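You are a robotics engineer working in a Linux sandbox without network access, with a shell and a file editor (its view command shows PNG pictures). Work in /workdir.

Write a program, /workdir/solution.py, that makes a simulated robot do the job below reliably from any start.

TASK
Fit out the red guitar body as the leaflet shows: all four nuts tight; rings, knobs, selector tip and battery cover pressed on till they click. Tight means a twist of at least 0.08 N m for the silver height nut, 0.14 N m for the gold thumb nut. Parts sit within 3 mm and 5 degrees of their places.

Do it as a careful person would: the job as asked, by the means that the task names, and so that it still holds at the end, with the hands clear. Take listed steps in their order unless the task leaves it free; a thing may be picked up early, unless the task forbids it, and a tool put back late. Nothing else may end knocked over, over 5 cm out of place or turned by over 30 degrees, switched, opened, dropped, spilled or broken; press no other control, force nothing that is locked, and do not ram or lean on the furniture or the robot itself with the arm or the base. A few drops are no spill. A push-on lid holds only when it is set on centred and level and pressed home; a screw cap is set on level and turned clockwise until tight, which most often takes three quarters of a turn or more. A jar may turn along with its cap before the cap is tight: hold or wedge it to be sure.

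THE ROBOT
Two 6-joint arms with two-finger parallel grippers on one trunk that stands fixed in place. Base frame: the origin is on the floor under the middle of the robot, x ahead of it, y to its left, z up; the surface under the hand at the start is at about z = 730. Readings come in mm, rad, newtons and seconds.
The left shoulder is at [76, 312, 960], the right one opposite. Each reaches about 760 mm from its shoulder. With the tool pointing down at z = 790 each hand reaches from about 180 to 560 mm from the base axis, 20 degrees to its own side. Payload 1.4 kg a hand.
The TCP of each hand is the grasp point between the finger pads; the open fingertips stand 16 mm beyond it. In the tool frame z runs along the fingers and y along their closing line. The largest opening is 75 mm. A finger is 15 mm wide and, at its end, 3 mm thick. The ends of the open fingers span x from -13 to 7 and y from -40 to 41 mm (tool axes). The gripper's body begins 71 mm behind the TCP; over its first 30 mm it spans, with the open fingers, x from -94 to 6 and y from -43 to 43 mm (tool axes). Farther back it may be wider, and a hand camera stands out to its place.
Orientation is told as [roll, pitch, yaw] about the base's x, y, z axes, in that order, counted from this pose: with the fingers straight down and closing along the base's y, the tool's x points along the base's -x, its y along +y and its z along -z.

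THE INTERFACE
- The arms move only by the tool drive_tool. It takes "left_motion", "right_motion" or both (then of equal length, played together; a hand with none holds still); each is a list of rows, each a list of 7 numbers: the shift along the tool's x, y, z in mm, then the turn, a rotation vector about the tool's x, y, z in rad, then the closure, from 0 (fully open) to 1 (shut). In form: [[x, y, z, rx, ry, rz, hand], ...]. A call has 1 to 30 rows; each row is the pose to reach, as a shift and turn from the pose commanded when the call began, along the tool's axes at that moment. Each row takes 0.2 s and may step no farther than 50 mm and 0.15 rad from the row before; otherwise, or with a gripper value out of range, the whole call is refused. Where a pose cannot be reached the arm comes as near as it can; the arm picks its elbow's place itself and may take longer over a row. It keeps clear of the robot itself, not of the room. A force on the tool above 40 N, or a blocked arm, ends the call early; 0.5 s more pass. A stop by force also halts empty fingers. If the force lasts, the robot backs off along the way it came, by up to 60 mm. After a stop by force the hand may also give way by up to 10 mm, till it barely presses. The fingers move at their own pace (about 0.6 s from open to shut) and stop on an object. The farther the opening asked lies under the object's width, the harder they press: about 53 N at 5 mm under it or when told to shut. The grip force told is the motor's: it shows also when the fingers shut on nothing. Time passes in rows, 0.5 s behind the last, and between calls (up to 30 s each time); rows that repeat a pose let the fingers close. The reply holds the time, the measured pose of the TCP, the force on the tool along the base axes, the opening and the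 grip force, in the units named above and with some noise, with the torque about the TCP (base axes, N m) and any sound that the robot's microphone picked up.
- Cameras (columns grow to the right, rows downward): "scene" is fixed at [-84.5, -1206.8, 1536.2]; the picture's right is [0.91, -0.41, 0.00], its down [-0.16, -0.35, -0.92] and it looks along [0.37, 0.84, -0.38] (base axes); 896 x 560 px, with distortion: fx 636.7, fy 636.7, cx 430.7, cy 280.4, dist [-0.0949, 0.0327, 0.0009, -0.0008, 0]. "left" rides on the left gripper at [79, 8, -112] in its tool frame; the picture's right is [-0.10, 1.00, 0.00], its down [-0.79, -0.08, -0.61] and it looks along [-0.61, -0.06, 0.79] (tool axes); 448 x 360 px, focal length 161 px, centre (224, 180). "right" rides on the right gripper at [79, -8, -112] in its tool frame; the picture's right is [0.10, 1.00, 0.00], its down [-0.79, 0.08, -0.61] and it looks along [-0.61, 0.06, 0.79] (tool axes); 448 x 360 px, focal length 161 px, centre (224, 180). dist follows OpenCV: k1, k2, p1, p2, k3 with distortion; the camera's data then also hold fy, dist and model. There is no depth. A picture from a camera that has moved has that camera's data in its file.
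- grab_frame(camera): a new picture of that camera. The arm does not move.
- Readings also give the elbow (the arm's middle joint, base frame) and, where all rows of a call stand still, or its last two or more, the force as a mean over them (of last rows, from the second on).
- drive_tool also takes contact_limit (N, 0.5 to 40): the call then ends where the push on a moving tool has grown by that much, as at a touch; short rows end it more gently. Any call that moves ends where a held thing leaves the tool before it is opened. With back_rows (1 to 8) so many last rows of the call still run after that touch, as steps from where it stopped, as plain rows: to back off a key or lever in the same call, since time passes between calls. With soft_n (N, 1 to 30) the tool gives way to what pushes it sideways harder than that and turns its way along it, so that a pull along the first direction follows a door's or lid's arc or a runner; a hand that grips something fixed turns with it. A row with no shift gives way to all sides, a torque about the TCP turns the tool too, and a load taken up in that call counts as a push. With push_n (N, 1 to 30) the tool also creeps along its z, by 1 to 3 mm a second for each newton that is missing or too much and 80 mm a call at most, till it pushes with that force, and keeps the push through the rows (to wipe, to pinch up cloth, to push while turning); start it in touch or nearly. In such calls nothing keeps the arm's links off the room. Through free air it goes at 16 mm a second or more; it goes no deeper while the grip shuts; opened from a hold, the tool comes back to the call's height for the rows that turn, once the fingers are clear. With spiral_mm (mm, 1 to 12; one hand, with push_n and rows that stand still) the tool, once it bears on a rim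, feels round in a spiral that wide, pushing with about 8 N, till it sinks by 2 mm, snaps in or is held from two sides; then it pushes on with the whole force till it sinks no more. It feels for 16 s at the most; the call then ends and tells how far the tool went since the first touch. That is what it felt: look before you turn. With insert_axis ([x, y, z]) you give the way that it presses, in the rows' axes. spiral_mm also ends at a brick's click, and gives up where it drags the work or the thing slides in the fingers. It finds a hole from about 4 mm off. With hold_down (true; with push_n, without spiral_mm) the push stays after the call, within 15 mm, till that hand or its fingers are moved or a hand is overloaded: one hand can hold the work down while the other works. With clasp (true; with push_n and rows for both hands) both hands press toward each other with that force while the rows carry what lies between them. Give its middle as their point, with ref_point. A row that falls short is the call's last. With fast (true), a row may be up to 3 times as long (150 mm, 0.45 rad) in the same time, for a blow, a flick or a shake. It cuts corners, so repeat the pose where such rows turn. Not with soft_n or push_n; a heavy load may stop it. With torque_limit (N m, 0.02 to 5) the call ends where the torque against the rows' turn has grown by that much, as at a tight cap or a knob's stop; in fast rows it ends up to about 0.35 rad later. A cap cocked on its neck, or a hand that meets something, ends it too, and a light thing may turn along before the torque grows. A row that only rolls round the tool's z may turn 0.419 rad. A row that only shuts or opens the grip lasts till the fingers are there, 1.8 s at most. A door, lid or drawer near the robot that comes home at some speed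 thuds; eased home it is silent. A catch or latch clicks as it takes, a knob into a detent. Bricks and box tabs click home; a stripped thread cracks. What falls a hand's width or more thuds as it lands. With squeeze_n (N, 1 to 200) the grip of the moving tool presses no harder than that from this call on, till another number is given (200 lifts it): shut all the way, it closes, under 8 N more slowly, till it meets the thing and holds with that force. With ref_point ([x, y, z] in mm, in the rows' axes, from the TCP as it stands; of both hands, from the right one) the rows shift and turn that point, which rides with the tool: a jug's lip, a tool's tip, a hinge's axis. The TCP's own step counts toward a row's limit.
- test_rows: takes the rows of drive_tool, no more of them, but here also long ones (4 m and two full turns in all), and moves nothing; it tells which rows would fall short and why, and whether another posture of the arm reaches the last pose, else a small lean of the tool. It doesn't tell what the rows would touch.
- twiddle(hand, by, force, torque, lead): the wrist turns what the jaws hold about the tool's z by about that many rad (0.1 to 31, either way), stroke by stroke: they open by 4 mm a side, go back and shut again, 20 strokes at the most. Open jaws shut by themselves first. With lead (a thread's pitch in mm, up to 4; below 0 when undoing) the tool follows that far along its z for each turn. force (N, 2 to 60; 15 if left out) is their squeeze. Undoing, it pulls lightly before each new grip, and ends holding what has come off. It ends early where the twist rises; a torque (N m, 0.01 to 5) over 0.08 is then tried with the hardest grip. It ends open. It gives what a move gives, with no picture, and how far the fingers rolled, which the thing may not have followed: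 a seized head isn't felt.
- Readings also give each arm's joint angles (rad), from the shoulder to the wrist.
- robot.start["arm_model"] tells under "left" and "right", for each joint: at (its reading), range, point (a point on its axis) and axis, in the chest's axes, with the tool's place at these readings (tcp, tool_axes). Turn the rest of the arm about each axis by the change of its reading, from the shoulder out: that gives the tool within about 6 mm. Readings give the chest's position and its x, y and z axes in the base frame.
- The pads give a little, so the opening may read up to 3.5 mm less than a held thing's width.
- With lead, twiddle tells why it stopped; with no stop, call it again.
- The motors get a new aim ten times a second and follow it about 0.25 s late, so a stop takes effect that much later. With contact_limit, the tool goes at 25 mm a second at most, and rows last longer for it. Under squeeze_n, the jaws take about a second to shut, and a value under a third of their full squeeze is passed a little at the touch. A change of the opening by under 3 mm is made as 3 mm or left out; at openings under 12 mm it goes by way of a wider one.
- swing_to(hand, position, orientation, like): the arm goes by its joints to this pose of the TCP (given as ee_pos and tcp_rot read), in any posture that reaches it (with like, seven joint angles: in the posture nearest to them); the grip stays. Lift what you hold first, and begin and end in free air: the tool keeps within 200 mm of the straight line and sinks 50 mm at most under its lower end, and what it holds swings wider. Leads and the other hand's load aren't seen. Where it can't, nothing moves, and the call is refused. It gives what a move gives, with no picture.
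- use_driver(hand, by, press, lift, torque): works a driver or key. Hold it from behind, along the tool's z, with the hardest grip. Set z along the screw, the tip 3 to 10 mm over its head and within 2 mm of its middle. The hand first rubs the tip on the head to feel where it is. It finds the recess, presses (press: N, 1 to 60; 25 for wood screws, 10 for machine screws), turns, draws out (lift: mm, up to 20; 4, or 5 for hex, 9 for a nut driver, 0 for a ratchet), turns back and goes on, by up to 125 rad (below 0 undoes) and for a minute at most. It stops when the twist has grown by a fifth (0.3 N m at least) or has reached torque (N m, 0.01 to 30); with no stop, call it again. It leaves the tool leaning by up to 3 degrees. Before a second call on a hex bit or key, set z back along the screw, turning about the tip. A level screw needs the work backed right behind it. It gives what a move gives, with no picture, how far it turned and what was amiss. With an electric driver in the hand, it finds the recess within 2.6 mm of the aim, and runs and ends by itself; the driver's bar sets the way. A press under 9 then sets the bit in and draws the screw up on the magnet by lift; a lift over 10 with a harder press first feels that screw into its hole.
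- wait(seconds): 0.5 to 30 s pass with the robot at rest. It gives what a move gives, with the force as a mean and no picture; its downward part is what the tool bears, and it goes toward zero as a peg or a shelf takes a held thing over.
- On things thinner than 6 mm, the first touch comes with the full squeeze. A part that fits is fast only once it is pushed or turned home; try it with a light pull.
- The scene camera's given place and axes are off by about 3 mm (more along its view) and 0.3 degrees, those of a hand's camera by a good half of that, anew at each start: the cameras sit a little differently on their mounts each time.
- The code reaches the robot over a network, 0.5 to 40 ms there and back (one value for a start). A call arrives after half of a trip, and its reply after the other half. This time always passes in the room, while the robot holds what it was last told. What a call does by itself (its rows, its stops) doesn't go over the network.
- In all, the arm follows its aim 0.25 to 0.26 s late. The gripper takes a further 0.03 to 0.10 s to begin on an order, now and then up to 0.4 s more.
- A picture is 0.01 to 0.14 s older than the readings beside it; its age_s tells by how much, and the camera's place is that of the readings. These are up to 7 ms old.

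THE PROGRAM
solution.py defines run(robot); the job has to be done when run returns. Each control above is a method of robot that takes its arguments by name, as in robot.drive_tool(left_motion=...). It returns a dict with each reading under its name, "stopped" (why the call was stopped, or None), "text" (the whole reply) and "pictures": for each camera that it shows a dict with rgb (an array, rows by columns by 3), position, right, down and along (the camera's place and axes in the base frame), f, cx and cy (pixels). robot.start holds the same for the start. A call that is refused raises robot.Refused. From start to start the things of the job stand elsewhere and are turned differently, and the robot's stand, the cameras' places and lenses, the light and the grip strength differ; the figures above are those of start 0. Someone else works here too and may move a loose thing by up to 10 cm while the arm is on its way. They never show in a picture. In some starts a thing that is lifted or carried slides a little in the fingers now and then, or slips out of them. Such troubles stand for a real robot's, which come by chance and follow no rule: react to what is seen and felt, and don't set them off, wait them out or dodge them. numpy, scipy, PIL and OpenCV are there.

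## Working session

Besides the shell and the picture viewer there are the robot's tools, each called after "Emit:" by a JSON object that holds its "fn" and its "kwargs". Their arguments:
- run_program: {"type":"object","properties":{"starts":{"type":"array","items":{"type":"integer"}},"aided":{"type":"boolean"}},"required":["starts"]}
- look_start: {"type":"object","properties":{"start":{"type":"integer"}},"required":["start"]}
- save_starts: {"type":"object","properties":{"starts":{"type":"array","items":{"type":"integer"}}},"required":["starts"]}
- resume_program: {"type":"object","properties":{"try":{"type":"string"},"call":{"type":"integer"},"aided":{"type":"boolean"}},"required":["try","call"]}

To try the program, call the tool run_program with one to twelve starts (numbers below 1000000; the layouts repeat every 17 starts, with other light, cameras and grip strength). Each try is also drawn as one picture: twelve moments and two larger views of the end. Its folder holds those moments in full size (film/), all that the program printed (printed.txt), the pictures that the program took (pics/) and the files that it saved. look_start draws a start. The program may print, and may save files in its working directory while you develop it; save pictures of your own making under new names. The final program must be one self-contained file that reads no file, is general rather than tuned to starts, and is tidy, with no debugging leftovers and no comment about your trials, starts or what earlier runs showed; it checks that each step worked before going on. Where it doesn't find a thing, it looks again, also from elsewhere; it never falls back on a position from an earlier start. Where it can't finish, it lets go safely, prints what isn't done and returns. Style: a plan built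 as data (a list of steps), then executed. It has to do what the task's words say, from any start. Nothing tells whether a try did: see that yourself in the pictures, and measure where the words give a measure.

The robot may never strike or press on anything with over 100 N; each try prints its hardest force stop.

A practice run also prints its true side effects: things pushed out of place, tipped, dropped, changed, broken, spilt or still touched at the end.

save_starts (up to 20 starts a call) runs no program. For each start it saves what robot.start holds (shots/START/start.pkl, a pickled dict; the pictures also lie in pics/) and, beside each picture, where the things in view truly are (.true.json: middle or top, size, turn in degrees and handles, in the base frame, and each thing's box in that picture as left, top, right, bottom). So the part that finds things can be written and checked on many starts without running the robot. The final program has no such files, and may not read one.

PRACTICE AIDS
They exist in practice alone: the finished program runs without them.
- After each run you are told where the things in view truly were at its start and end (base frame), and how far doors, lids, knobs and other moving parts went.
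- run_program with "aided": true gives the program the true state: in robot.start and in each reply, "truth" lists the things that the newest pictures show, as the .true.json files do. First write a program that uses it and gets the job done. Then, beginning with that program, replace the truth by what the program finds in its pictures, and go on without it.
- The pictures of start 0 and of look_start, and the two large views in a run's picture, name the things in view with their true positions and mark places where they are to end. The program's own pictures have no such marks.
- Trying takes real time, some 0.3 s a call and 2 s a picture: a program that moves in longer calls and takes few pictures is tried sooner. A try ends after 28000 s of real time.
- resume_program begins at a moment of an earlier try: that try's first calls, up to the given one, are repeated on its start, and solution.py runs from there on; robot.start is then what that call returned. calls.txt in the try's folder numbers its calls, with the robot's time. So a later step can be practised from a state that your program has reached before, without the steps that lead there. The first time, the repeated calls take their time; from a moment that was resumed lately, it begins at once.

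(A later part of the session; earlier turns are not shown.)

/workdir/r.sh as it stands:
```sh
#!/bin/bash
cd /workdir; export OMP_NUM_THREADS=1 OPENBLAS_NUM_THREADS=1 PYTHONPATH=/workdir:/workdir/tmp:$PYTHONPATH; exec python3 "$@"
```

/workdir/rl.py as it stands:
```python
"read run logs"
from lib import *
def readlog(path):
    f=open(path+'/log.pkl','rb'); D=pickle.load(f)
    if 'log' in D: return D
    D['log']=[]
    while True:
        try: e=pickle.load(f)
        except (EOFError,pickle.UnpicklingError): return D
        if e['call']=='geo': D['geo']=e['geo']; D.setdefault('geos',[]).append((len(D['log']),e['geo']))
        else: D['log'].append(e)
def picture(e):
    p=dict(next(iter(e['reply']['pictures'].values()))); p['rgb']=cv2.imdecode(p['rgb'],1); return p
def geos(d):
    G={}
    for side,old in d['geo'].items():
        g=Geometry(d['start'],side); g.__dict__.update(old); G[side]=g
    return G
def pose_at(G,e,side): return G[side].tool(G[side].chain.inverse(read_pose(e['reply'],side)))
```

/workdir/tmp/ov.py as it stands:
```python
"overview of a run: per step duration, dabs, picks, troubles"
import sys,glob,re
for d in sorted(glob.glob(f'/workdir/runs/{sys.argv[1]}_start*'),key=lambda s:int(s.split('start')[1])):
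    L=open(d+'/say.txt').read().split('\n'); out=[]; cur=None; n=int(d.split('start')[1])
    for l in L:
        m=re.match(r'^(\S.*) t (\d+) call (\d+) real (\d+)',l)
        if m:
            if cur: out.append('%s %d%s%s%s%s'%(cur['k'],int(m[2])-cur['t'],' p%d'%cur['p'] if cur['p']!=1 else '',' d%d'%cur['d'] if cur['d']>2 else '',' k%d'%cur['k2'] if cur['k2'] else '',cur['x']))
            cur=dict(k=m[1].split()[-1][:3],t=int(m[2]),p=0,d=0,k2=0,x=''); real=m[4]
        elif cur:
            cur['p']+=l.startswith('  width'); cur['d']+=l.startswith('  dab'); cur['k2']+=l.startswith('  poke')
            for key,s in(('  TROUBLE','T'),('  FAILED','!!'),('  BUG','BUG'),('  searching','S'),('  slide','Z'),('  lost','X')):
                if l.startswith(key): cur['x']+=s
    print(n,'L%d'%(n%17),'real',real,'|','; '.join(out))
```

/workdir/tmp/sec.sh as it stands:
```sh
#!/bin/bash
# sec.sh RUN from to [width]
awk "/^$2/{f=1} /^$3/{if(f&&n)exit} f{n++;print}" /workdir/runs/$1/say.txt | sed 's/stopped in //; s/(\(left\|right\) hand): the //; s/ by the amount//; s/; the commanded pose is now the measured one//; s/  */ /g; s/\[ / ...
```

Emit:
{"fn": "run_program", "kwargs": {"starts": [170,171,172,173,175,176,180,182,183,184,185,186], "aided": true}}

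```text
start 170: the program ran to its end; ended at 3155 s after 1430 calls; force stops 0; side effects: none; picture: runs/034_start170/film.png
truly, at the start (base frame, mm): black guitar pickup middle [332.0, 353.0, 755.0], turned -177.0 degrees; silver guitar pickup middle [409.0, 438.0, 743.0], turned 92.0 degrees; silver guitar bridge middle [599.0, 220.0, 747.0], turned -90.0 degrees; gold tailpiece middle [346.0, -18.0, 748.0], turned -7.0 degrees; silver control plate middle [375.0, -382.0, 758.0], turned 134.0 degrees; pickup selector middle [353.0, -203.0, 763.0], turned -30.0 degrees; blue preamp battery middle [486.0, -418.0, 750.0], turned -76.0 degrees; cream pickup ring middle [628.0, 413.0, 746.0], turned 149.0 degrees; cream pickup ring middle [658.0, 287.0, 747.0], turned 76.0 degrees; silver height nut middle [518.0, 433.0, 734.0], turned 175.0 degrees; gold thumb nut middle [522.0, 346.0, 748.0], turned -32.0 degrees; silver height nut middle [387.0, 263.0, 746.0], turned -177.0 degrees; gold thumb nut middle [351.0, 221.0, 748.0], turned 82.0 degrees; black control knob middle [541.0, -206.0, 750.0], turned 105.0 degrees; black control knob middle [637.0, -293.0, 750.0], turned -141.0 degrees; orange selector tip middle [439.0, -293.0, 748.0], turned 162.0 degrees
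truly, at the end (base frame, mm): black guitar pickup middle [517.0, -58.0, 777.0], turned 88.0 degrees; silver guitar pickup middle [519.0, 18.0, 777.0], turned 88.0 degrees; silver guitar bridge middle [521.0, 69.0, 793.0], turned -92.0 degrees; gold tailpiece middle [524.0, 116.0, 787.0], turned 87.0 degrees; silver control plate middle [438.0, 85.0, 780.0], turned -92.0 degrees; pickup selector middle [437.0, -73.0, 783.0], turned -21.0 degrees; cream pickup ring middle [520.0, 18.0, 782.0], turned 88.0 degrees; cream pickup ring middle [517.0, -58.0, 782.0], turned 88.0 degrees; silver height nut middle [484.0, 70.0, 784.0], turned 128.0 degrees; gold thumb nut middle [482.0, 117.0, 800.0], turned -80.0 degrees; silver height nut middle [558.0, 67.0, 784.0], turned 160.0 degrees; gold thumb nut middle [564.0, 114.0, 800.0], turned 61.0 degrees; black control knob middle [439.0, 113.0, 793.0], turned 169.0 degrees; black control knob middle [437.0, 57.0, 793.0], turned -106.0 degrees; orange selector tip middle [437.0, -73.0, 801.0], turned -147.0 degrees; black battery cover middle [610.0, 75.0, 783.0], turned 88.0 degrees
The guitar is fitted out.

start 171: the program ran to its end; ended at 3577 s after 1582 calls; force stops 0; side effects: none; picture: runs/034_start171/film.png
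truly, at the start (base frame, mm): black guitar pickup middle [387.0, 88.0, 755.0], turned -69.0 degrees; silver guitar pickup middle [536.0, 245.0, 755.0], turned -90.0 degrees; silver guitar bridge middle [472.0, 364.0, 747.0], turned -13.0 degrees; gold tailpiece middle [467.0, 236.0, 748.0], turned -173.0 degrees; silver control plate middle [650.0, -394.0, 758.0], turned 47.0 degrees; pickup selector middle [724.0, -306.0, 751.0], turned 132.0 degrees; blue preamp battery middle [564.0, -319.0, 750.0], turned -15.0 degrees; cream pickup ring middle [715.0, 362.0, 743.0], turned 112.0 degrees; cream pickup ring middle [649.0, 245.0, 746.0], turned -90.0 degrees; silver height nut middle [619.0, 326.0, 746.0], turned 2.0 degrees; gold thumb nut middle [371.0, 172.0, 741.0], turned -163.0 degrees; silver height nut middle [371.0, 250.0, 734.0], turned -74.0 degrees; gold thumb nut middle [403.0, 323.0, 748.0], turned -104.0 degrees; black control knob middle [396.0, -443.0, 750.0], turned 161.0 degrees; black control knob middle [400.0, -129.0, 750.0], turned 28.0 degrees; orange selector tip middle [349.0, -351.0, 736.0], turned 113.0 degrees
truly, at the end (base frame, mm): black guitar pickup middle [566.0, -106.0, 777.0], turned -89.0 degrees; silver guitar pickup middle [565.0, -30.0, 777.0], turned -90.0 degrees; silver guitar bridge middle [565.0, 22.0, 793.0], turned -90.0 degrees; gold tailpiece middle [564.0, 69.0, 787.0], turned -90.0 degrees; silver control plate middle [481.0, 33.0, 780.0], turned -90.0 degrees; pickup selector middle [488.0, -125.0, 783.0], turned 166.0 degrees; blue preamp battery middle [652.0, 32.0, 764.0], turned -90.0 degrees; cream pickup ring middle [566.0, -30.0, 782.0], turned 89.0 degrees; cream pickup ring middle [566.0,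 -106.0, 782.0], turned -89.0 degrees; silver height nut middle [602.0, 21.0, 784.0], turned -25.0 degrees; gold thumb nut middle [524.0, 68.0, 800.0], turned -90.0 degrees; silver height nut middle [528.0, 21.0, 784.0], turned 23.0 degrees; gold thumb nut middle [606.0, 69.0, 800.0], turned 168.0 degrees; black control knob middle [482.0, 5.0, 793.0], turned 78.0 degrees; black control knob middle [481.0, 61.0, 793.0], turned 28.0 degrees; orange selector tip middle [488.0, -125.0, 801.0], turned 24.0 degrees
The guitar is fitted out.

start 172: the program ran to its end; ended at 3566 s after 1562 calls; force stops 0; side effects: none; picture: runs/034_start172/film.png
truly, at the start (base frame, mm): black guitar pickup middle [544.0, 452.0, 755.0], turned 59.0 degrees; silver guitar pickup middle [455.0, 427.0, 755.0], turned -26.0 degrees; silver guitar bridge middle [677.0, 251.0, 747.0], turned -69.0 degrees; gold tailpiece middle [536.0, 272.0, 748.0], turned -90.0 degrees; silver control plate middle [713.0, -279.0, 755.0], turned -177.0 degrees; pickup selector middle [516.0, -334.0, 763.0], turned 160.0 degrees; blue preamp battery middle [371.0, -173.0, 746.0], turned -112.0 degrees; cream pickup ring middle [644.0, 447.0, 746.0], turned -153.0 degrees; cream pickup ring middle [604.0, 339.0, 746.0], turned -103.0 degrees; silver height nut middle [359.0, 433.0, 734.0], turned 29.0 degrees; gold thumb nut middle [368.0, 176.0, 740.0], turned 86.0 degrees; silver height nut middle [453.0, 307.0, 746.0], turned -113.0 degrees; gold thumb nut middle [366.0, 339.0, 740.0], turned -86.0 degrees; black control knob middle [402.0, 113.0, 750.0], turned 131.0 degrees; black control knob middle [547.0, -238.0, 750.0], turned -28.0 degrees; orange selector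 tip middle [430.0, -206.0, 748.0], turned 58.0 degrees
truly, at the end (base frame, mm): black guitar pickup middle [566.0, -3.0, 777.0], turned 90.0 degrees; silver guitar pickup middle [565.0, 74.0, 777.0], turned -90.0 degrees; silver guitar bridge middle [566.0, 124.0, 793.0], turned -90.0 degrees; gold tailpiece middle [566.0, 171.0, 787.0], turned -91.0 degrees; silver control plate middle [482.0, 140.0, 780.0], turned -90.0 degrees; pickup selector middle [487.0, -22.0, 783.0], turned -166.0 degrees; cream pickup ring middle [565.0, 73.0, 782.0], turned -90.0 degrees; cream pickup ring middle [566.0, -3.0, 782.0], turned -90.0 degrees; silver height nut middle [528.0, 124.0, 784.0], turned -97.0 degrees; gold thumb nut middle [524.0, 171.0, 800.0], turned -46.0 degrees; silver height nut middle [602.0, 124.0, 784.0], turned -132.0 degrees; gold thumb nut middle [606.0, 171.0, 800.0], turned 11.0 degrees; black control knob middle [482.0, 168.0, 793.0], turned -18.0 degrees; black control knob middle [482.0, 112.0, 793.0], turned 61.0 degrees; black battery cover middle [653.0, 133.0, 783.0], turned 90.0 degrees
The guitar is fitted out.

start 173: the program ran to its end; ended at 3467 s after 1507 calls; force stops 0; side effects: none; picture: runs/034_start173/film.png
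truly, at the start (base frame, mm): black guitar pickup middle [508.0, 421.0, 754.0], turned 25.0 degrees; silver guitar pickup middle [495.0, 287.0, 755.0], turned 170.0 degrees; silver guitar bridge middle [599.0, 220.0, 747.0], turned -90.0 degrees; gold tailpiece middle [332.0, 183.0, 748.0], turned -161.0 degrees; silver control plate middle [680.0, -288.0, 754.0], turned -25.0 degrees; pickup selector middle [554.0, -284.0, 763.0], turned 1.0 degrees; blue preamp battery middle [617.0, -225.0, 750.0], turned -49.0 degrees; cream pickup ring middle [667.0, 384.0, 745.0], turned -115.0 degrees; cream pickup ring middle [599.0, 295.0, 746.0], turned -90.0 degrees; silver height nut middle [383.0, 403.0, 746.0], turned -70.0 degrees; gold thumb nut middle [314.0, 267.0, 740.0], turned -84.0 degrees; silver height nut middle [368.0, 296.0, 746.0], turned 31.0 degrees; gold thumb nut middle [435.0, 240.0, 748.0], turned 96.0 degrees; black control knob middle [499.0, -212.0, 750.0], turned -70.0 degrees; black control knob middle [339.0, -291.0, 750.0], turned -179.0 degrees; orange selector tip middle [604.0, -388.0, 748.0], turned -28.0 degrees
truly, at the end (base frame, mm): black guitar pickup middle [516.0, -54.0, 777.0], turned 90.0 degrees; silver guitar pickup middle [517.0, 22.0, 777.0], turned 89.0 degrees; silver guitar bridge middle [517.0, 73.0, 793.0], turned -90.0 degrees; gold tailpiece middle [517.0, 120.0, 787.0], turned -91.0 degrees; silver control plate middle [433.0, 86.0, 780.0], turned -91.0 degrees; pickup selector middle [437.0, -73.0, 783.0], turned 23.0 degrees; blue preamp battery middle [605.0, 81.0, 764.0], turned -91.0 degrees; cream pickup ring middle [517.0, 22.0, 782.0], turned -91.0 degrees; cream pickup ring middle [516.0, -54.0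, 782.0], turned -90.0 degrees; silver height nut middle [554.0, 72.0, 784.0], turned 13.0 degrees; gold thumb nut middle [477.0, 120.0, 800.0], turned 154.0 degrees; silver height nut middle [480.0, 73.0, 784.0], turned -143.0 degrees; gold thumb nut middle [559.0, 119.0, 800.0], turned -167.0 degrees; black control knob middle [433.0, 58.0, 793.0], turned 115.0 degrees; black control knob middle [434.0, 114.0, 793.0], turned -143.0 degrees; orange selector tip middle [437.0, -73.0, 801.0], turned -94.0 degrees
The guitar is fitted out.

start 175: the program ran to its end; ended at 3510 s after 1561 calls; force stops 0; side effects: none; picture: runs/034_start175/film.png
truly, at the start (base frame, mm): black guitar pickup middle [455.0, 432.0, 751.0], turned 158.0 degrees; silver guitar pickup middle [562.0, 293.0, 755.0], turned -88.0 degrees; silver guitar bridge middle [599.0, 220.0, 747.0], turned -90.0 degrees; gold tailpiece middle [420.0, 211.0, 748.0], turned 71.0 degrees; silver control plate middle [639.0, -251.0, 758.0], turned 17.0 degrees; pickup selector middle [627.0, -418.0, 763.0], turned -157.0 degrees; blue preamp battery middle [373.0, -375.0, 750.0], turned 53.0 degrees; cream pickup ring middle [605.0, 425.0, 743.0], turned -82.0 degrees; cream pickup ring middle [678.0, 293.0, 747.0], turned -61.0 degrees; silver height nut middle [395.0, 269.0, 746.0], turned -89.0 degrees; gold thumb nut middle [311.0, 209.0, 736.0], turned -11.0 degrees; silver height nut middle [347.0, 280.0, 746.0], turned -33.0 degrees; gold thumb nut middle [313.0, 353.0, 740.0], turned -74.0 degrees; black control knob middle [428.0, -230.0, 750.0], turned -136.0 degrees; black control knob middle [437.0, -330.0, 750.0], turned -24.0 degrees; orange selector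 tip middle [482.0, -375.0, 748.0], turned 75.0 degrees
truly, at the end (base frame, mm): black guitar pickup middle [515.0, -54.0, 777.0], turned -90.0 degrees; silver guitar pickup middle [515.0, 23.0, 777.0], turned -90.0 degrees; silver guitar bridge middle [517.0, 73.0, 793.0], turned -90.0 degrees; gold tailpiece middle [515.0, 120.0, 787.0], turned 89.0 degrees; silver control plate middle [432.0, 86.0, 780.0], turned -90.0 degrees; blue preamp battery middle [603.0, 83.0, 764.0], turned -90.0 degrees; cream pickup ring middle [516.0, -54.0, 782.0], turned -90.0 degrees; cream pickup ring middle [516.0, 22.0, 782.0], turned -90.0 degrees; silver height nut middle [479.0, 73.0, 784.0], turned 87.0 degrees; gold thumb nut middle [557.0, 120.0, 800.0], turned -55.0 degrees; silver height nut middle [553.0, 73.0, 784.0], turned -47.0 degrees; gold thumb nut middle [475.0, 120.0, 800.0], turned -90.0 degrees; black control knob middle [432.0, 114.0, 793.0], turned -81.0 degrees; black control knob middle [432.0, 58.0, 793.0], turned -91.0 degrees; black battery cover middle [604.0, 82.0, 783.0], turned 90.0 degrees
The guitar is fitted out.

start 176: the program ran to its end; ended at 3701 s after 1583 calls; force stops 0; side effects: none; picture: runs/034_start176/film.png
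truly, at the start (base frame, mm): black guitar pickup middle [483.0, 253.0, 755.0], turned 89.0 degrees; silver guitar pickup middle [364.0, 387.0, 749.0], turned -80.0 degrees; silver guitar bridge middle [471.0, 330.0, 747.0], turned 55.0 degrees; gold tailpiece middle [319.0, -93.0, 745.0], turned 162.0 degrees; silver control plate middle [675.0, -368.0, 754.0], turned -167.0 degrees; pickup selector middle [467.0, -364.0, 763.0], turned 36.0 degrees; blue preamp battery middle [544.0, -354.0, 750.0], turned 104.0 degrees; cream pickup ring middle [671.0, 342.0, 743.0], turned 69.0 degrees; cream pickup ring middle [642.0, 240.0, 746.0], turned -115.0 degrees; silver height nut middle [409.0, 147.0, 746.0], turned -85.0 degrees; gold thumb nut middle [352.0, 110.0, 748.0], turned -155.0 degrees; silver height nut middle [345.0, 318.0, 746.0], turned -169.0 degrees; gold thumb nut middle [344.0, 274.0, 748.0], turned -50.0 degrees; black control knob middle [413.0, -271.0, 750.0], turned 20.0 degrees; black control knob middle [622.0, -263.0, 750.0], turned 67.0 degrees; orange selector tip middle [467.0, -435.0, 748.0], turned 89.0 degrees
truly, at the end (base frame, mm): black guitar pickup middle [515.0, -104.0, 777.0], turned 89.0 degrees; silver guitar pickup middle [516.0, -28.0, 777.0], turned -90.0 degrees; silver guitar bridge middle [516.0, 23.0, 793.0], turned 90.0 degrees; gold tailpiece middle [516.0, 70.0, 787.0], turned 89.0 degrees; silver control plate middle [432.0, 36.0, 780.0], turned -90.0 degrees; pickup selector middle [436.0, -122.0, 783.0], turned 75.0 degrees; blue preamp battery middle [604.0, 32.0, 764.0], turned -90.0 degrees; cream pickup ring middle [516.0, -104.0, 782.0], turned 89.0 degrees; cream pickup ring middle [516.0, -28.0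, 782.0], turned -90.0 degrees; silver height nut middle [479.0, 23.0, 784.0], turned 60.0 degrees; gold thumb nut middle [558.0, 69.0, 800.0], turned 169.0 degrees; silver height nut middle [553.0, 22.0, 784.0], turned 153.0 degrees; gold thumb nut middle [476.0, 70.0, 800.0], turned -90.0 degrees; black control knob middle [433.0, 64.0, 793.0], turned 47.0 degrees; black control knob middle [432.0, 8.0, 793.0], turned 111.0 degrees; orange selector tip middle [436.0, -122.0, 801.0], turned 173.0 degrees
The guitar is fitted out.

start 180: the program ran to its end; ended at 4104 s after 1766 calls; force stops 0; side effects: none; picture: runs/034_start180/film.png
truly, at the start (base frame, mm): black guitar pickup middle [559.0, 250.0, 755.0], turned -2.0 degrees; silver guitar pickup middle [522.0, 180.0, 755.0], turned 87.0 degrees; silver guitar bridge middle [658.0, 129.0, 747.0], turned 89.0 degrees; gold tailpiece middle [389.0, 155.0, 748.0], turned -25.0 degrees; silver control plate middle [543.0, -543.0, 754.0], turned -148.0 degrees; pickup selector middle [444.0, -473.0, 763.0], turned -42.0 degrees; blue preamp battery middle [390.0, -342.0, 750.0], turned -14.0 degrees; cream pickup ring middle [700.0, 330.0, 742.0], turned -11.0 degrees; cream pickup ring middle [649.0, 195.0, 746.0], turned -90.0 degrees; silver height nut middle [563.0, 111.0, 746.0], turned -86.0 degrees; gold thumb nut middle [383.0, 274.0, 748.0], turned -19.0 degrees; silver height nut middle [436.0, 322.0, 740.0], turned -11.0 degrees; gold thumb nut middle [407.0, 65.0, 748.0], turned -10.0 degrees; black control knob middle [705.0, -367.0, 750.0], turned -32.0 degrees; black control knob middle [567.0, -423.0, 750.0], turned 134.0 degrees; orange selector tip middle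 [402.0, -236.0, 748.0], turned 68.0 degrees
truly, at the end (base frame, mm): black guitar pickup middle [566.0, -157.0, 777.0], turned -89.0 degrees; silver guitar pickup middle [564.0, -81.0, 777.0], turned 90.0 degrees; silver guitar bridge middle [564.0, -29.0, 793.0], turned 91.0 degrees; silver control plate middle [480.0, -18.0, 780.0], turned -89.0 degrees; pickup selector middle [487.0, -175.0, 783.0], turned -3.0 degrees; blue preamp battery middle [652.0, -20.0, 764.0], turned -89.0 degrees; cream pickup ring middle [565.0, -81.0, 782.0], turned -90.0 degrees; cream pickup ring middle [566.0, -157.0, 782.0], turned -89.0 degrees; black control knob middle [481.0, -46.0, 793.0], turned -8.0 degrees; black control knob middle [480.0, 10.0, 793.0], turned -178.0 degrees; orange selector tip middle [487.0, -175.0, 801.0], turned 16.0 degrees; black battery cover middle [652.0, -20.0, 783.0], turned 90.0 degrees
The guitar is fitted out.

start 182: the program ran to its end; ended at 2940 s after 1305 calls; force stops 0; side effects: none; picture: runs/034_start182/film.png
truly, at the start (base frame, mm): black guitar pickup middle [288.0, 274.0, 755.0], turned -114.0 degrees; silver guitar pickup middle [455.0, 396.0, 755.0], turned -4.0 degrees; silver guitar bridge middle [565.0, 223.0, 747.0], turned -102.0 degrees; gold tailpiece middle [436.0, 222.0, 748.0], turned -90.0 degrees; silver control plate middle [437.0, -341.0, 758.0], turned 99.0 degrees; pickup selector middle [263.0, 16.0, 751.0], turned -22.0 degrees; blue preamp battery middle [288.0, -114.0, 750.0], turned 21.0 degrees; cream pickup ring middle [592.0, 433.0, 741.0], turned 89.0 degrees; cream pickup ring middle [573.0, 286.0, 746.0], turned 94.0 degrees; silver height nut middle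 [401.0, 388.0, 746.0], turned -109.0 degrees; gold thumb nut middle [330.0, 367.0, 748.0], turned -114.0 degrees; silver height nut middle [296.0, 433.0, 734.0], turned -65.0 degrees; gold thumb nut middle [475.0, 316.0, 748.0], turned -63.0 degrees; black control knob middle [297.0, -396.0, 750.0], turned -10.0 degrees; black control knob middle [576.0, -395.0, 750.0], turned 77.0 degrees; orange selector tip middle [382.0, -230.0, 748.0], turned -114.0 degrees
truly, at the end (base frame, mm): black guitar pickup middle [465.0, -52.0, 777.0], turned 90.0 degrees; silver guitar pickup middle [466.0, 24.0, 777.0], turned -90.0 degrees; silver guitar bridge middle [466.0, 75.0, 793.0], turned -90.0 degrees; gold tailpiece middle [466.0, 122.0, 787.0], turned -90.0 degrees; silver control plate middle [383.0, 88.0, 780.0], turned -90.0 degrees; pickup selector middle [386.0, -71.0, 783.0], turned -15.0 degrees; cream pickup ring middle [466.0, -53.0, 782.0], turned 90.0 degrees; cream pickup ring middle [466.0, 23.0, 782.0], turned 90.0 degrees; silver height nut middle [503.0, 74.0, 784.0], turned 54.0 degrees; gold thumb nut middle [508.0, 121.0, 800.0], turned 134.0 degrees; silver height nut middle [429.0, 74.0, 784.0], turned -94.0 degrees; gold thumb nut middle [426.0, 121.0, 800.0], turned 93.0 degrees; black control knob middle [383.0, 116.0, 793.0], turned -70.0 degrees; black control knob middle [383.0, 60.0, 793.0], turned 139.0 degrees; orange selector tip middle [386.0, -71.0, 801.0], turned -99.0 degrees; black battery cover middle [554.0, 83.0, 783.0], turned 90.0 degrees
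The guitar is fitted out.

start 183: the program ran to its end; ended at 2964 s after 1331 calls; force stops 1, the hardest at 40 N; side effects: none; picture: runs/034_start183/film.png
truly, at the start (base frame, mm): black guitar pickup middle [407.0, 455.0, 755.0], turned -27.0 degrees; silver guitar pickup middle [336.0, 297.0, 755.0], turned -154.0 degrees; silver guitar bridge middle [549.0, 270.0, 747.0], turned -90.0 degrees; gold tailpiece middle [477.0, 319.0, 748.0], turned 2.0 degrees; silver control plate middle [548.0, -211.0, 758.0], turned 33.0 degrees; pickup selector middle [282.0, -68.0, 763.0], turned 88.0 degrees; blue preamp battery middle [500.0, -332.0, 750.0], turned 135.0 degrees; cream pickup ring middle [584.0, 449.0, 746.0], turned -72.0 degrees; cream pickup ring middle [558.0, 325.0, 746.0], turned -91.0 degrees; silver height nut middle [295.0, 385.0, 746.0], turned -59.0 degrees; gold thumb nut middle [292.0, 18.0, 748.0], turned -121.0 degrees; silver height nut middle [265.0, 176.0, 734.0], turned -67.0 degrees; gold thumb nut middle [276.0, 484.0, 736.0], turned -163.0 degrees; black control knob middle [283.0, -227.0, 750.0], turned -116.0 degrees; black control knob middle [340.0, -202.0, 750.0], turned -42.0 degrees; orange selector tip middle [639.0, -57.0, 736.0], turned -91.0 degrees
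truly, at the end (base frame, mm): black guitar pickup middle [466.0, -3.0, 777.0], turned -90.0 degrees; silver guitar pickup middle [466.0, 73.0, 777.0], turned -91.0 degrees; silver guitar bridge middle [466.0, 124.0, 793.0], turned -90.0 degrees; gold tailpiece middle [467.0, 171.0, 787.0], turned 89.0 degrees; silver control plate middle [383.0, 139.0, 780.0], turned -91.0 degrees; pickup selector middle [386.0, -20.0, 783.0], turned 74.0 degrees; cream pickup ring middle [466.0, 73.0, 782.0], turned -91.0 degrees; cream pickup ring middle [466.0, -3.0, 782.0], turned -90.0 degrees; silver height nut middle [504.0, 123.0, 784.0], turned 116.0 degrees; gold thumb nut middle [508.0, 170.0, 800.0], turned 20.0 degrees; silver height nut middle [430.0, 124.0, 784.0], turned 157.0 degrees; gold thumb nut middle [426.0, 171.0, 800.0], turned 92.0 degrees; black control knob middle [383.0, 167.0, 793.0], turned 150.0 degrees; black control knob middle [383.0, 111.0, 793.0], turned 3.0 degrees; orange selector tip middle [386.0, -20.0, 801.0], turned -152.0 degrees; black battery cover middle [555.0, 132.0, 783.0], turned 90.0 degrees
The guitar is fitted out.

start 184: the program ran to its end; ended at 3139 s after 1354 calls; force stops 1, the hardest at 40 N; side effects: none; picture: runs/034_start184/film.png
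truly, at the start (base frame, mm): black guitar pickup middle [396.0, 324.0, 755.0], turned 105.0 degrees; silver guitar pickup middle [490.0, 232.0, 755.0], turned -47.0 degrees; silver guitar bridge middle [287.0, 203.0, 747.0], turned -173.0 degrees; gold tailpiece middle [445.0, 148.0, 748.0], turned 85.0 degrees; silver control plate middle [374.0, -318.0, 758.0], turned -28.0 degrees; pickup selector middle [285.0, -347.0, 763.0], turned 62.0 degrees; blue preamp battery middle [620.0, -443.0, 744.0], turned -89.0 degrees; cream pickup ring middle [496.0, 319.0, 746.0], turned 89.0 degrees; cream pickup ring middle [608.0, 315.0, 746.0], turned 127.0 degrees; silver height nut middle [290.0, 331.0, 746.0], turned 71.0 degrees; gold thumb nut middle [270.0, 290.0, 740.0], turned -93.0 degrees; black control knob middle [606.0, -327.0, 750.0], turned 9.0 degrees; black control knob middle [476.0, -273.0, 750.0], turned -167.0 degrees; orange selector tip middle [425.0, -444.0, 748.0], turned -117.0 degrees; black battery cover middle [311.0, -451.0, 751.0], turned -9.0 degrees; travel guitar work board middle [446.0, -60.0, 746.0], turned -90.0 degrees
truly, at the end (base frame, mm): black guitar pickup middle [466.0, -104.0, 777.0], turned 89.0 degrees; silver guitar pickup middle [467.0, -27.0, 777.0], turned -91.0 degrees; silver guitar bridge middle [466.0, 24.0, 793.0], turned -90.0 degrees; gold tailpiece middle [467.0, 71.0, 787.0], turned 89.0 degrees; silver control plate middle [383.0, 37.0, 780.0], turned -91.0 degrees; pickup selector middle [387.0, -120.0, 783.0], turned 106.0 degrees; blue preamp battery middle [554.0, 33.0, 764.0], turned -91.0 degrees; cream pickup ring middle [466.0, -103.0, 782.0], turned 89.0 degrees; cream pickup ring middle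 [467.0, -27.0, 782.0], turned 89.0 degrees; silver height nut middle [504.0, 23.0, 784.0], turned -98.0 degrees; gold thumb nut middle [508.0, 70.0, 800.0], turned 90.0 degrees; silver height nut middle [430.0, 24.0, 784.0], turned -166.0 degrees; gold thumb nut middle [426.0, 71.0, 800.0], turned 79.0 degrees; black control knob middle [383.0, 9.0, 793.0], turned 64.0 degrees; black control knob middle [383.0, 65.0, 793.0], turned 80.0 degrees; black battery cover middle [555.0, 32.0, 783.0], turned 89.0 degrees
The guitar is fitted out.

start 185: the program ran to its end; ended at 3962 s after 1734 calls; force stops 0; side effects: none; picture: runs/034_start185/film.png
truly, at the start (base frame, mm): black guitar pickup middle [413.0, 433.0, 749.0], turned 88.0 degrees; silver guitar pickup middle [511.0, 363.0, 755.0], turned -161.0 degrees; silver guitar bridge middle [559.0, 268.0, 747.0], turned -109.0 degrees; gold tailpiece middle [486.0, 222.0, 748.0], turned -90.0 degrees; silver control plate middle [593.0, -334.0, 758.0], turned 159.0 degrees; pickup selector middle [382.0, -360.0, 763.0], turned 2.0 degrees; blue preamp battery middle [398.0, -233.0, 750.0], turned -2.0 degrees; cream pickup ring middle [656.0, 381.0, 744.0], turned -179.0 degrees; cream pickup ring middle [422.0, 336.0, 746.0], turned 7.0 degrees; silver height nut middle [354.0, 248.0, 746.0], turned 131.0 degrees; gold thumb nut middle [353.0, 330.0, 748.0], turned 56.0 degrees; silver height nut middle [394.0, 254.0, 746.0], turned 175.0 degrees; gold thumb nut middle [352.0, 401.0, 748.0], turned 110.0 degrees; black control knob middle [340.0, -97.0, 750.0], turned -42.0 degrees; black control knob middle [467.0, -299.0, 750.0], turned 120.0 degrees; orange selector tip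 middle [432.0, -339.0, 748.0], turned 100.0 degrees
truly, at the end (base frame, mm): black guitar pickup middle [515.0, -53.0, 777.0], turned -90.0 degrees; silver guitar pickup middle [515.0, 23.0, 777.0], turned -91.0 degrees; silver guitar bridge middle [516.0, 74.0, 793.0], turned -89.0 degrees; gold tailpiece middle [517.0, 121.0, 787.0], turned -92.0 degrees; silver control plate middle [433.0, 88.0, 780.0], turned -91.0 degrees; pickup selector middle [436.0, -70.0, 783.0], turned 45.0 degrees; blue preamp battery middle [604.0, 83.0, 764.0], turned -90.0 degrees; cream pickup ring middle [516.0, 23.0, 782.0], turned 89.0 degrees; cream pickup ring middle [515.0, -53.0, 782.0], turned 90.0 degrees; silver height nut middle [554.0, 74.0, 784.0], turned -20.0 degrees; gold thumb nut middle [558.0, 120.0, 800.0], turned 4.0 degrees; silver height nut middle [480.0, 74.0, 784.0], turned 147.0 degrees; gold thumb nut middle [476.0, 121.0, 800.0], turned 118.0 degrees; black control knob middle [433.0, 60.0, 793.0], turned -19.0 degrees; black control knob middle [433.0, 116.0, 793.0], turned -106.0 degrees; orange selector tip middle [436.0, -70.0, 801.0], turned -52.0 degrees
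The guitar is fitted out.

start 186: the program ran to its end; ended at 3159 s after 1421 calls; force stops 0; side effects: none; picture: runs/034_start186/film.png
truly, at the start (base frame, mm): black guitar pickup middle [414.0, 262.0, 755.0], turned -58.0 degrees; silver guitar pickup middle [436.0, 195.0, 755.0], turned -90.0 degrees; silver guitar bridge middle [549.0, 120.0, 747.0], turned -90.0 degrees; gold tailpiece middle [436.0, 122.0, 748.0], turned -90.0 degrees; silver control plate middle [506.0, -478.0, 758.0], turned -61.0 degrees; pickup selector middle [411.0, -570.0, 746.0], turned -59.0 degrees; blue preamp battery middle [525.0, -355.0, 750.0], turned 22.0 degrees; cream pickup ring middle [605.0, 330.0, 742.0], turned 78.0 degrees; cream pickup ring middle [598.0, 200.0, 746.0], turned -24.0 degrees; silver height nut middle [280.0, 334.0, 734.0], turned 75.0 degrees; gold thumb nut middle [346.0, 218.0, 748.0], turned -21.0 degrees; silver height nut middle [286.0, 115.0, 746.0], turned -169.0 degrees; gold thumb nut middle [284.0, -79.0, 748.0], turned 118.0 degrees; black control knob middle [425.0, -315.0, 750.0], turned -141.0 degrees; black control knob middle [269.0, -418.0, 738.0], turned 18.0 degrees; orange selector tip middle [469.0, -547.0, 736.0], turned -68.0 degrees
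truly, at the end (base frame, mm): black guitar pickup middle [465.0, -156.0, 777.0], turned 90.0 degrees; silver guitar pickup middle [466.0, -79.0, 777.0], turned -90.0 degrees; silver guitar bridge middle [467.0, -28.0, 793.0], turned -90.0 degrees; gold tailpiece middle [467.0, 19.0, 787.0], turned -92.0 degrees; silver control plate middle [383.0, -15.0, 780.0], turned -90.0 degrees; pickup selector middle [387.0, -173.0, 783.0], turned 56.0 degrees; blue preamp battery middle [554.0, -21.0, 764.0], turned -90.0 degrees; cream pickup ring middle [466.0, -79.0, 782.0], turned 90.0 degrees; cream pickup ring middle [466.0, -155.0, 782.0], turned -90.0 degrees; gold thumb nut middle [508.0, 18.0, 800.0], turned -57.0 degrees; silver height nut middle [430.0, -28.0, 784.0], turned -163.0 degrees; gold thumb nut middle [426.0, 19.0, 800.0], turned 98.0 degrees; black control knob middle [383.0, 13.0, 793.0], turned -96.0 degrees; black control knob middle [383.0, -43.0, 793.0], turned 169.0 degrees; orange selector tip middle [387.0, -173.0, 801.0], turned 152.0 degrees; black battery cover middle [555.0, -20.0, 783.0], turned 90.0 degrees
The guitar is fitted out.
```

```bash
cd /workdir && tail -2 tmp/net6.txt && python3 tmp/ov.py 034 2>&1 | cut -c1-230 | head -120; grep -c "heard: snap\|heard: click" runs/034_*/say.txt; grep -n "pop\|FAILED\|BUG\|TIME" runs/034_*/say.txt | cut -c1-200 | head
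```

```text
20000 2314s loss 0.2229 up 0.155 
25000 3518s loss 0.2062 up 0.161 
170 L0 real 2341 | nut 430; nut 395; tai 57; bri 64; nut 469; nut 437 d5; pic 62; pic 111 p2TX; rin 80; rin 68; bat 136 p2; sel 61; pla 82; cov 143 p2; tip 101 p2; kno 63; kno 264 p2 d6T
171 L1 real 2573 | nut 575; nut 455; tai 141 p2 d3T; bri 75; nut 553; nut 502 p2; pic 71; pic 78; rin 170 p2T; rin 141 p2; bat 159 p2; sel 76; pla 124 p2; cov 85; tip 98 p2; kno 66; kno 72
172 L2 real 2536 | nut 586; nut 406; tai 62; bri 67; nut 638 p2 d3; nut 453 p2; pic 62; pic 87; rin 128 p2; rin 75; bat 136 p2; sel 68; pla 139 p2; cov 164 p2; tip 122 p2; kno 160 p2; kno 77
173 L3 real 2493 | nut 505; nut 368; tai 78; bri 70; nut 507; nut 486 p2; pic 62; pic 146 p2; rin 144 p2; rin 74; bat 197 p3TX; sel 62; pla 137 p2; cov 187 p2; tip 160 p3; kno 72; kno 74
175 L5 real 2570 | nut 505; nut 417 p2T; tai 60; bri 51; nut 550 d5; nut 529 p3TTX; pic 62; pic 149 p2; rin 209 p3TXT; rin 55; bat 174 p2; sel 63; pla 126 p2; cov 140 p2; tip 167 p3; kno 52; kno 65
176 L6 real 2427 | nut 662; nut 476; tai 139 p2; bri 67; nut 578; nut 393; pic 140 p2; pic 74; rin 257 p2; rin 64; bat 154 p2; sel 58; pla 149 p2; cov 77; tip 111 p2; kno 77; kno 86 d3
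180 L10 real 2688 | nut 778 p2 d5; nut 510; tai 90; bri 45; nut 756 d4; nut 545 d3; pic 95; pic 133 p2; rin 205 p2; rin 135 p2; bat 74; sel 70; pla 136 p2; cov 128 p2; tip 100 p2; kno 99 p2; kno 71
182 L12 real 2073 | nut 398; nut 395 d3; tai 59; bri 45; nut 442 d3; nut 398 d3; pic 65; pic 112 p2; rin 141 p2; rin 53; bat 156 p2; sel 54; pla 136 p2; cov 115 p2; tip 103 p2; kno 53; kno 77
183 L13 real 2299 | nut 470 p2; nut 345; tai 59; bri 40; nut 427 d4; nut 384 d3; pic 53; pic 64; rin 69; rin 49; bat 127 p2; sel 57; pla 130 p2; cov 125 p2; tip 230 p3ZT; kno 65; kno 136 p2
184 L14 real 2439 | nut 417; nut 472 p2; tai 42; bri 84; nut 430; nut 511 p3; pic 67; pic 115; rin 95; rin 127 p2; bat 130 p2; sel 54; pla 130 p2; cov 62; tip 122 p2; kno 69; kno 74
185 L15 real 2833 | nut 493; nut 477 d4; tai 62; bri 96; nut 593 p2T; nut 461 d4; pic 74; pic 147 p2; rin 117 p2; rin 121 p2TX; bat 165 p2; sel 58; pla 90; cov 621 p2 d17; tip 129 p2; kno 48; kno 75
186 L16 real 2291 | nut 427; nut 406; tai 59; bri 126 p2TXZ; nut 463 d3; nut 441; pic 71; pic 140 p2; rin 127 p2; rin 111 p2; bat 119 p2; sel 95 p2; pla 111 p2; cov 56; tip 150 p3; kno 57; kno 63
runs/034_start170/say.txt:6
runs/034_start171/say.txt:7
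runs/034_start172/say.txt:6
runs/034_start173/say.txt:6
runs/034_start175/say.txt:6
runs/034_start176/say.txt:7
runs/034_start180/say.txt:6
runs/034_start182/say.txt:6
runs/034_start183/say.txt:6
runs/034_start184/say.txt:6
runs/034_start185/say.txt:6
runs/034_start186/say.txt:6
runs/034_start176/say.txt:418:    heard: pop
```

```bash
cd /workdir && cat tmp/fin.py | head -40; ./r.sh tmp/fin.py 034 2>&1 | cut -c1-250 | head -40; grep -n "heard" runs/034_start171/say.txt | cut -c1-120; grep -n "TROUBLE" runs/034_*/say.txt | cut -c1-250
```

```text
"fin.py RUN: final part poses in the frame that best fits the posts' parts"
from rl import *
import glob
NOM={'silver height nut':[(BRIDGE_X,BRIDGE_Y),(BRIDGE_X,-BRIDGE_Y)],'gold thumb nut':[(TAIL_X,TAIL_Y),(TAIL_X,-TAIL_Y)],'gold tailpiece':[(TAIL_X,0)],'silver guitar bridge':[(BRIDGE_X,0)],
 'silver guitar pickup':[(PICKUP_X[0],0)],'black guitar pickup':[(PICKUP_X[1],0)],'blue preamp battery':[BATTERY_AT],'pickup selector':[SELECTOR_AT],'silver control plate':[PLATE_AT],'black battery cover':[BATTERY_AT]}
for f in sorted(glob.glob('runs/%s_start*'%sys.argv[1])):
    d=readlog('/workdir/'+f); last={}
    for e in d['log']:
        if e['call']=='grab_frame' and e['reply'].get('truth'):
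            ts=e['reply']['truth']; b=[t for t in ts if 'body' in t['name']]
            if b:
                for n in NOM:
                    x=[t for t in ts if t['name']==n]
                    if x: last[n]=(x,b[0])
    out=[]
    for n in ('silver guitar pickup','black guitar pickup','blue preamp battery','pickup selector','silver control plate','black battery cover','gold tailpiece','silver guitar bridge'):
        if n in last:
            (t,),b=last[n]; p=(rot(-np.radians(b['yaw'])*Z)@(np.array(t['centre'])-b['centre']))[:2]+[1.35,.9]-NOM[n][0]
            out.append('%s %+.1f %+.1f y%+d'%(n.split()[-1][:4],*p,(t['yaw']-b['yaw']+90)%180-90 if 'sel' not in n else 0))
    print(f[-3:],' | '.join(out))
170 pick -1.1 -1.2 y+0 | pick -1.2 -0.5 y+0 | batt -1.2 -1.2 y+0 | sele +130.6 -84.9 y+0 | plat +1.3 -1.3 y+0 | cove -1.2 -0.2 y+0 | tail -1.2 +0.4 y-1 | brid -1.3 -1.0 y+0
171 pick -1.2 -0.6 y+0 | pick -194.4 -178.5 y+20 | batt +348.8 -94.6 y+74 | sele +184.4 +231.8 y+0 | plat +430.7 +161.2 y-44 | cove +474.8 -148.8 y+35 | tail -1.2 +0.2 y+0 | brid -1.4 +0.3 y+0
172 pick -1.1 -1.1 y+0 | pick -0.2 -0.1 y+0 | batt -1.2 -2.1 y+0 | sele -0.4 +0.1 y+0 | plat -0.7 -1.0 y+0 | cove -0.2 -1.1 y+0 | tail -0.2 -0.1 y-1 | brid -0.4 -0.1 y+0
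173 
175 pick -272.1 +44.9 y+2 | pick -487.2 -62.1 y+68 | batt +455.9 -232.1 y-37 | sele +344.7 +188.1 y+0 | plat +337.4 +205.0 y-73 | cove +320.9 -62.1 y-88 | tail +0.8 +0.9 y-1 | brid -0.4 +0.9 y+0
176 pick -1.1 -0.1 y+0 | pick -1.2 -1.1 y-1 | batt -1.2 -0.1 y+0 | sele -1.4 -0.9 y+0 | plat -2.7 +0.0 y-1 | cove -3.2 -1.1 y+0 | tail -1.2 -0.1 y-1 | brid -1.4 -0.1 y+0
180 
182 
183 
184 pick -1.1 +0.9 y-1 | pick -0.2 -0.1 y-1 | batt -112.2 -197.1 y-67 | sele +224.7 -102.9 y+0 | plat +355.4 -9.0 y+62 | cove +482.9 -243.1 y+81 | tail -1.2 +0.9 y-1 | brid -1.4 -0.1 y+0
185 
186 
448:    heard: snap
473:    heard: snap
544:    heard: snap | stops so far: 1 | stopped in row 6 (right hand
545:    press 26 stopped heard: snap | stops so far: 1 | stopped in row 6 (right hand): the arm was blocked; the command
566:    heard: snap | stops so far: 1
582:    heard: snap | stops so far: 1
602:    heard: snap | stops so far: 1
runs/034_start170/say.txt:375:  TROUBLE the arm was stopped on its way | heard: thud | stopped in row 5 (left hand): the held thing left the tool; the commanded pose is now the measured one
runs/034_start170/say.txt:581:  TROUBLE the knob did not go in | stops so far: 5 | stopped in row 6 (right hand): the arm was blocked; the commanded pose is now the measured one
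runs/034_start171/say.txt:176:  TROUBLE the tailpiece did not lie between the fingers as planned | 
runs/034_start171/say.txt:432:  TROUBLE something was in the way of setting the ring down | 
runs/034_start173/say.txt:451:  TROUBLE the hand was stopped | stopped in row 6 (left hand): the held thing left the tool; the commanded pose is now the measured one
runs/034_start175/say.txt:102:  TROUBLE the height nut did not lie between the fingers as planned | 
runs/034_start175/say.txt:304:  TROUBLE the arm was stopped on its way | left hand out of reach, approached as far as the arm can: row 13 (row 13: the arm would meet the robot's body; short by 5.0 mm and 0.0 rad)
runs/034_start175/say.txt:312:  TROUBLE the arm was stopped on its way | heard: thud | stopped in row 6 (left hand): the held thing left the tool; the commanded pose is now the measured one
runs/034_start175/say.txt:437:  TROUBLE the arm was stopped on its way | stopped in row 12 (left hand): the held thing left the tool; the commanded pose is now the measured one
runs/034_start175/say.txt:445:  TROUBLE the place to set the ring down was taken | 
runs/034_start183/say.txt:493:  TROUBLE the hand was stopped | stops so far: 1, the hardest at 40 N | stopped in row 1 (right hand): the force on the tool passed its limit at 40 N (the readings are from after the stop); the commanded pose is now the 
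runs/034_start185/say.txt:200:  TROUBLE the thumb nut did not lie between the fingers as planned | 
runs/034_start185/say.txt:450:  TROUBLE the arm was stopped on its way | heard: thud | stopped in row 6 (left hand): the held thing left the tool; the commanded pose is now the measured one
runs/034_start186/say.txt:172:  TROUBLE the arm was stopped on its way | heard: thud | stopped in row 6 (left hand): the held thing left the tool; the commanded pose is now the measured one
```

```bash
cd /workdir && tmp/sec.sh 034_start185 "cover" "tip" 170 | grep -v "load \|eased" | head -120
```

```text
(no output)
```

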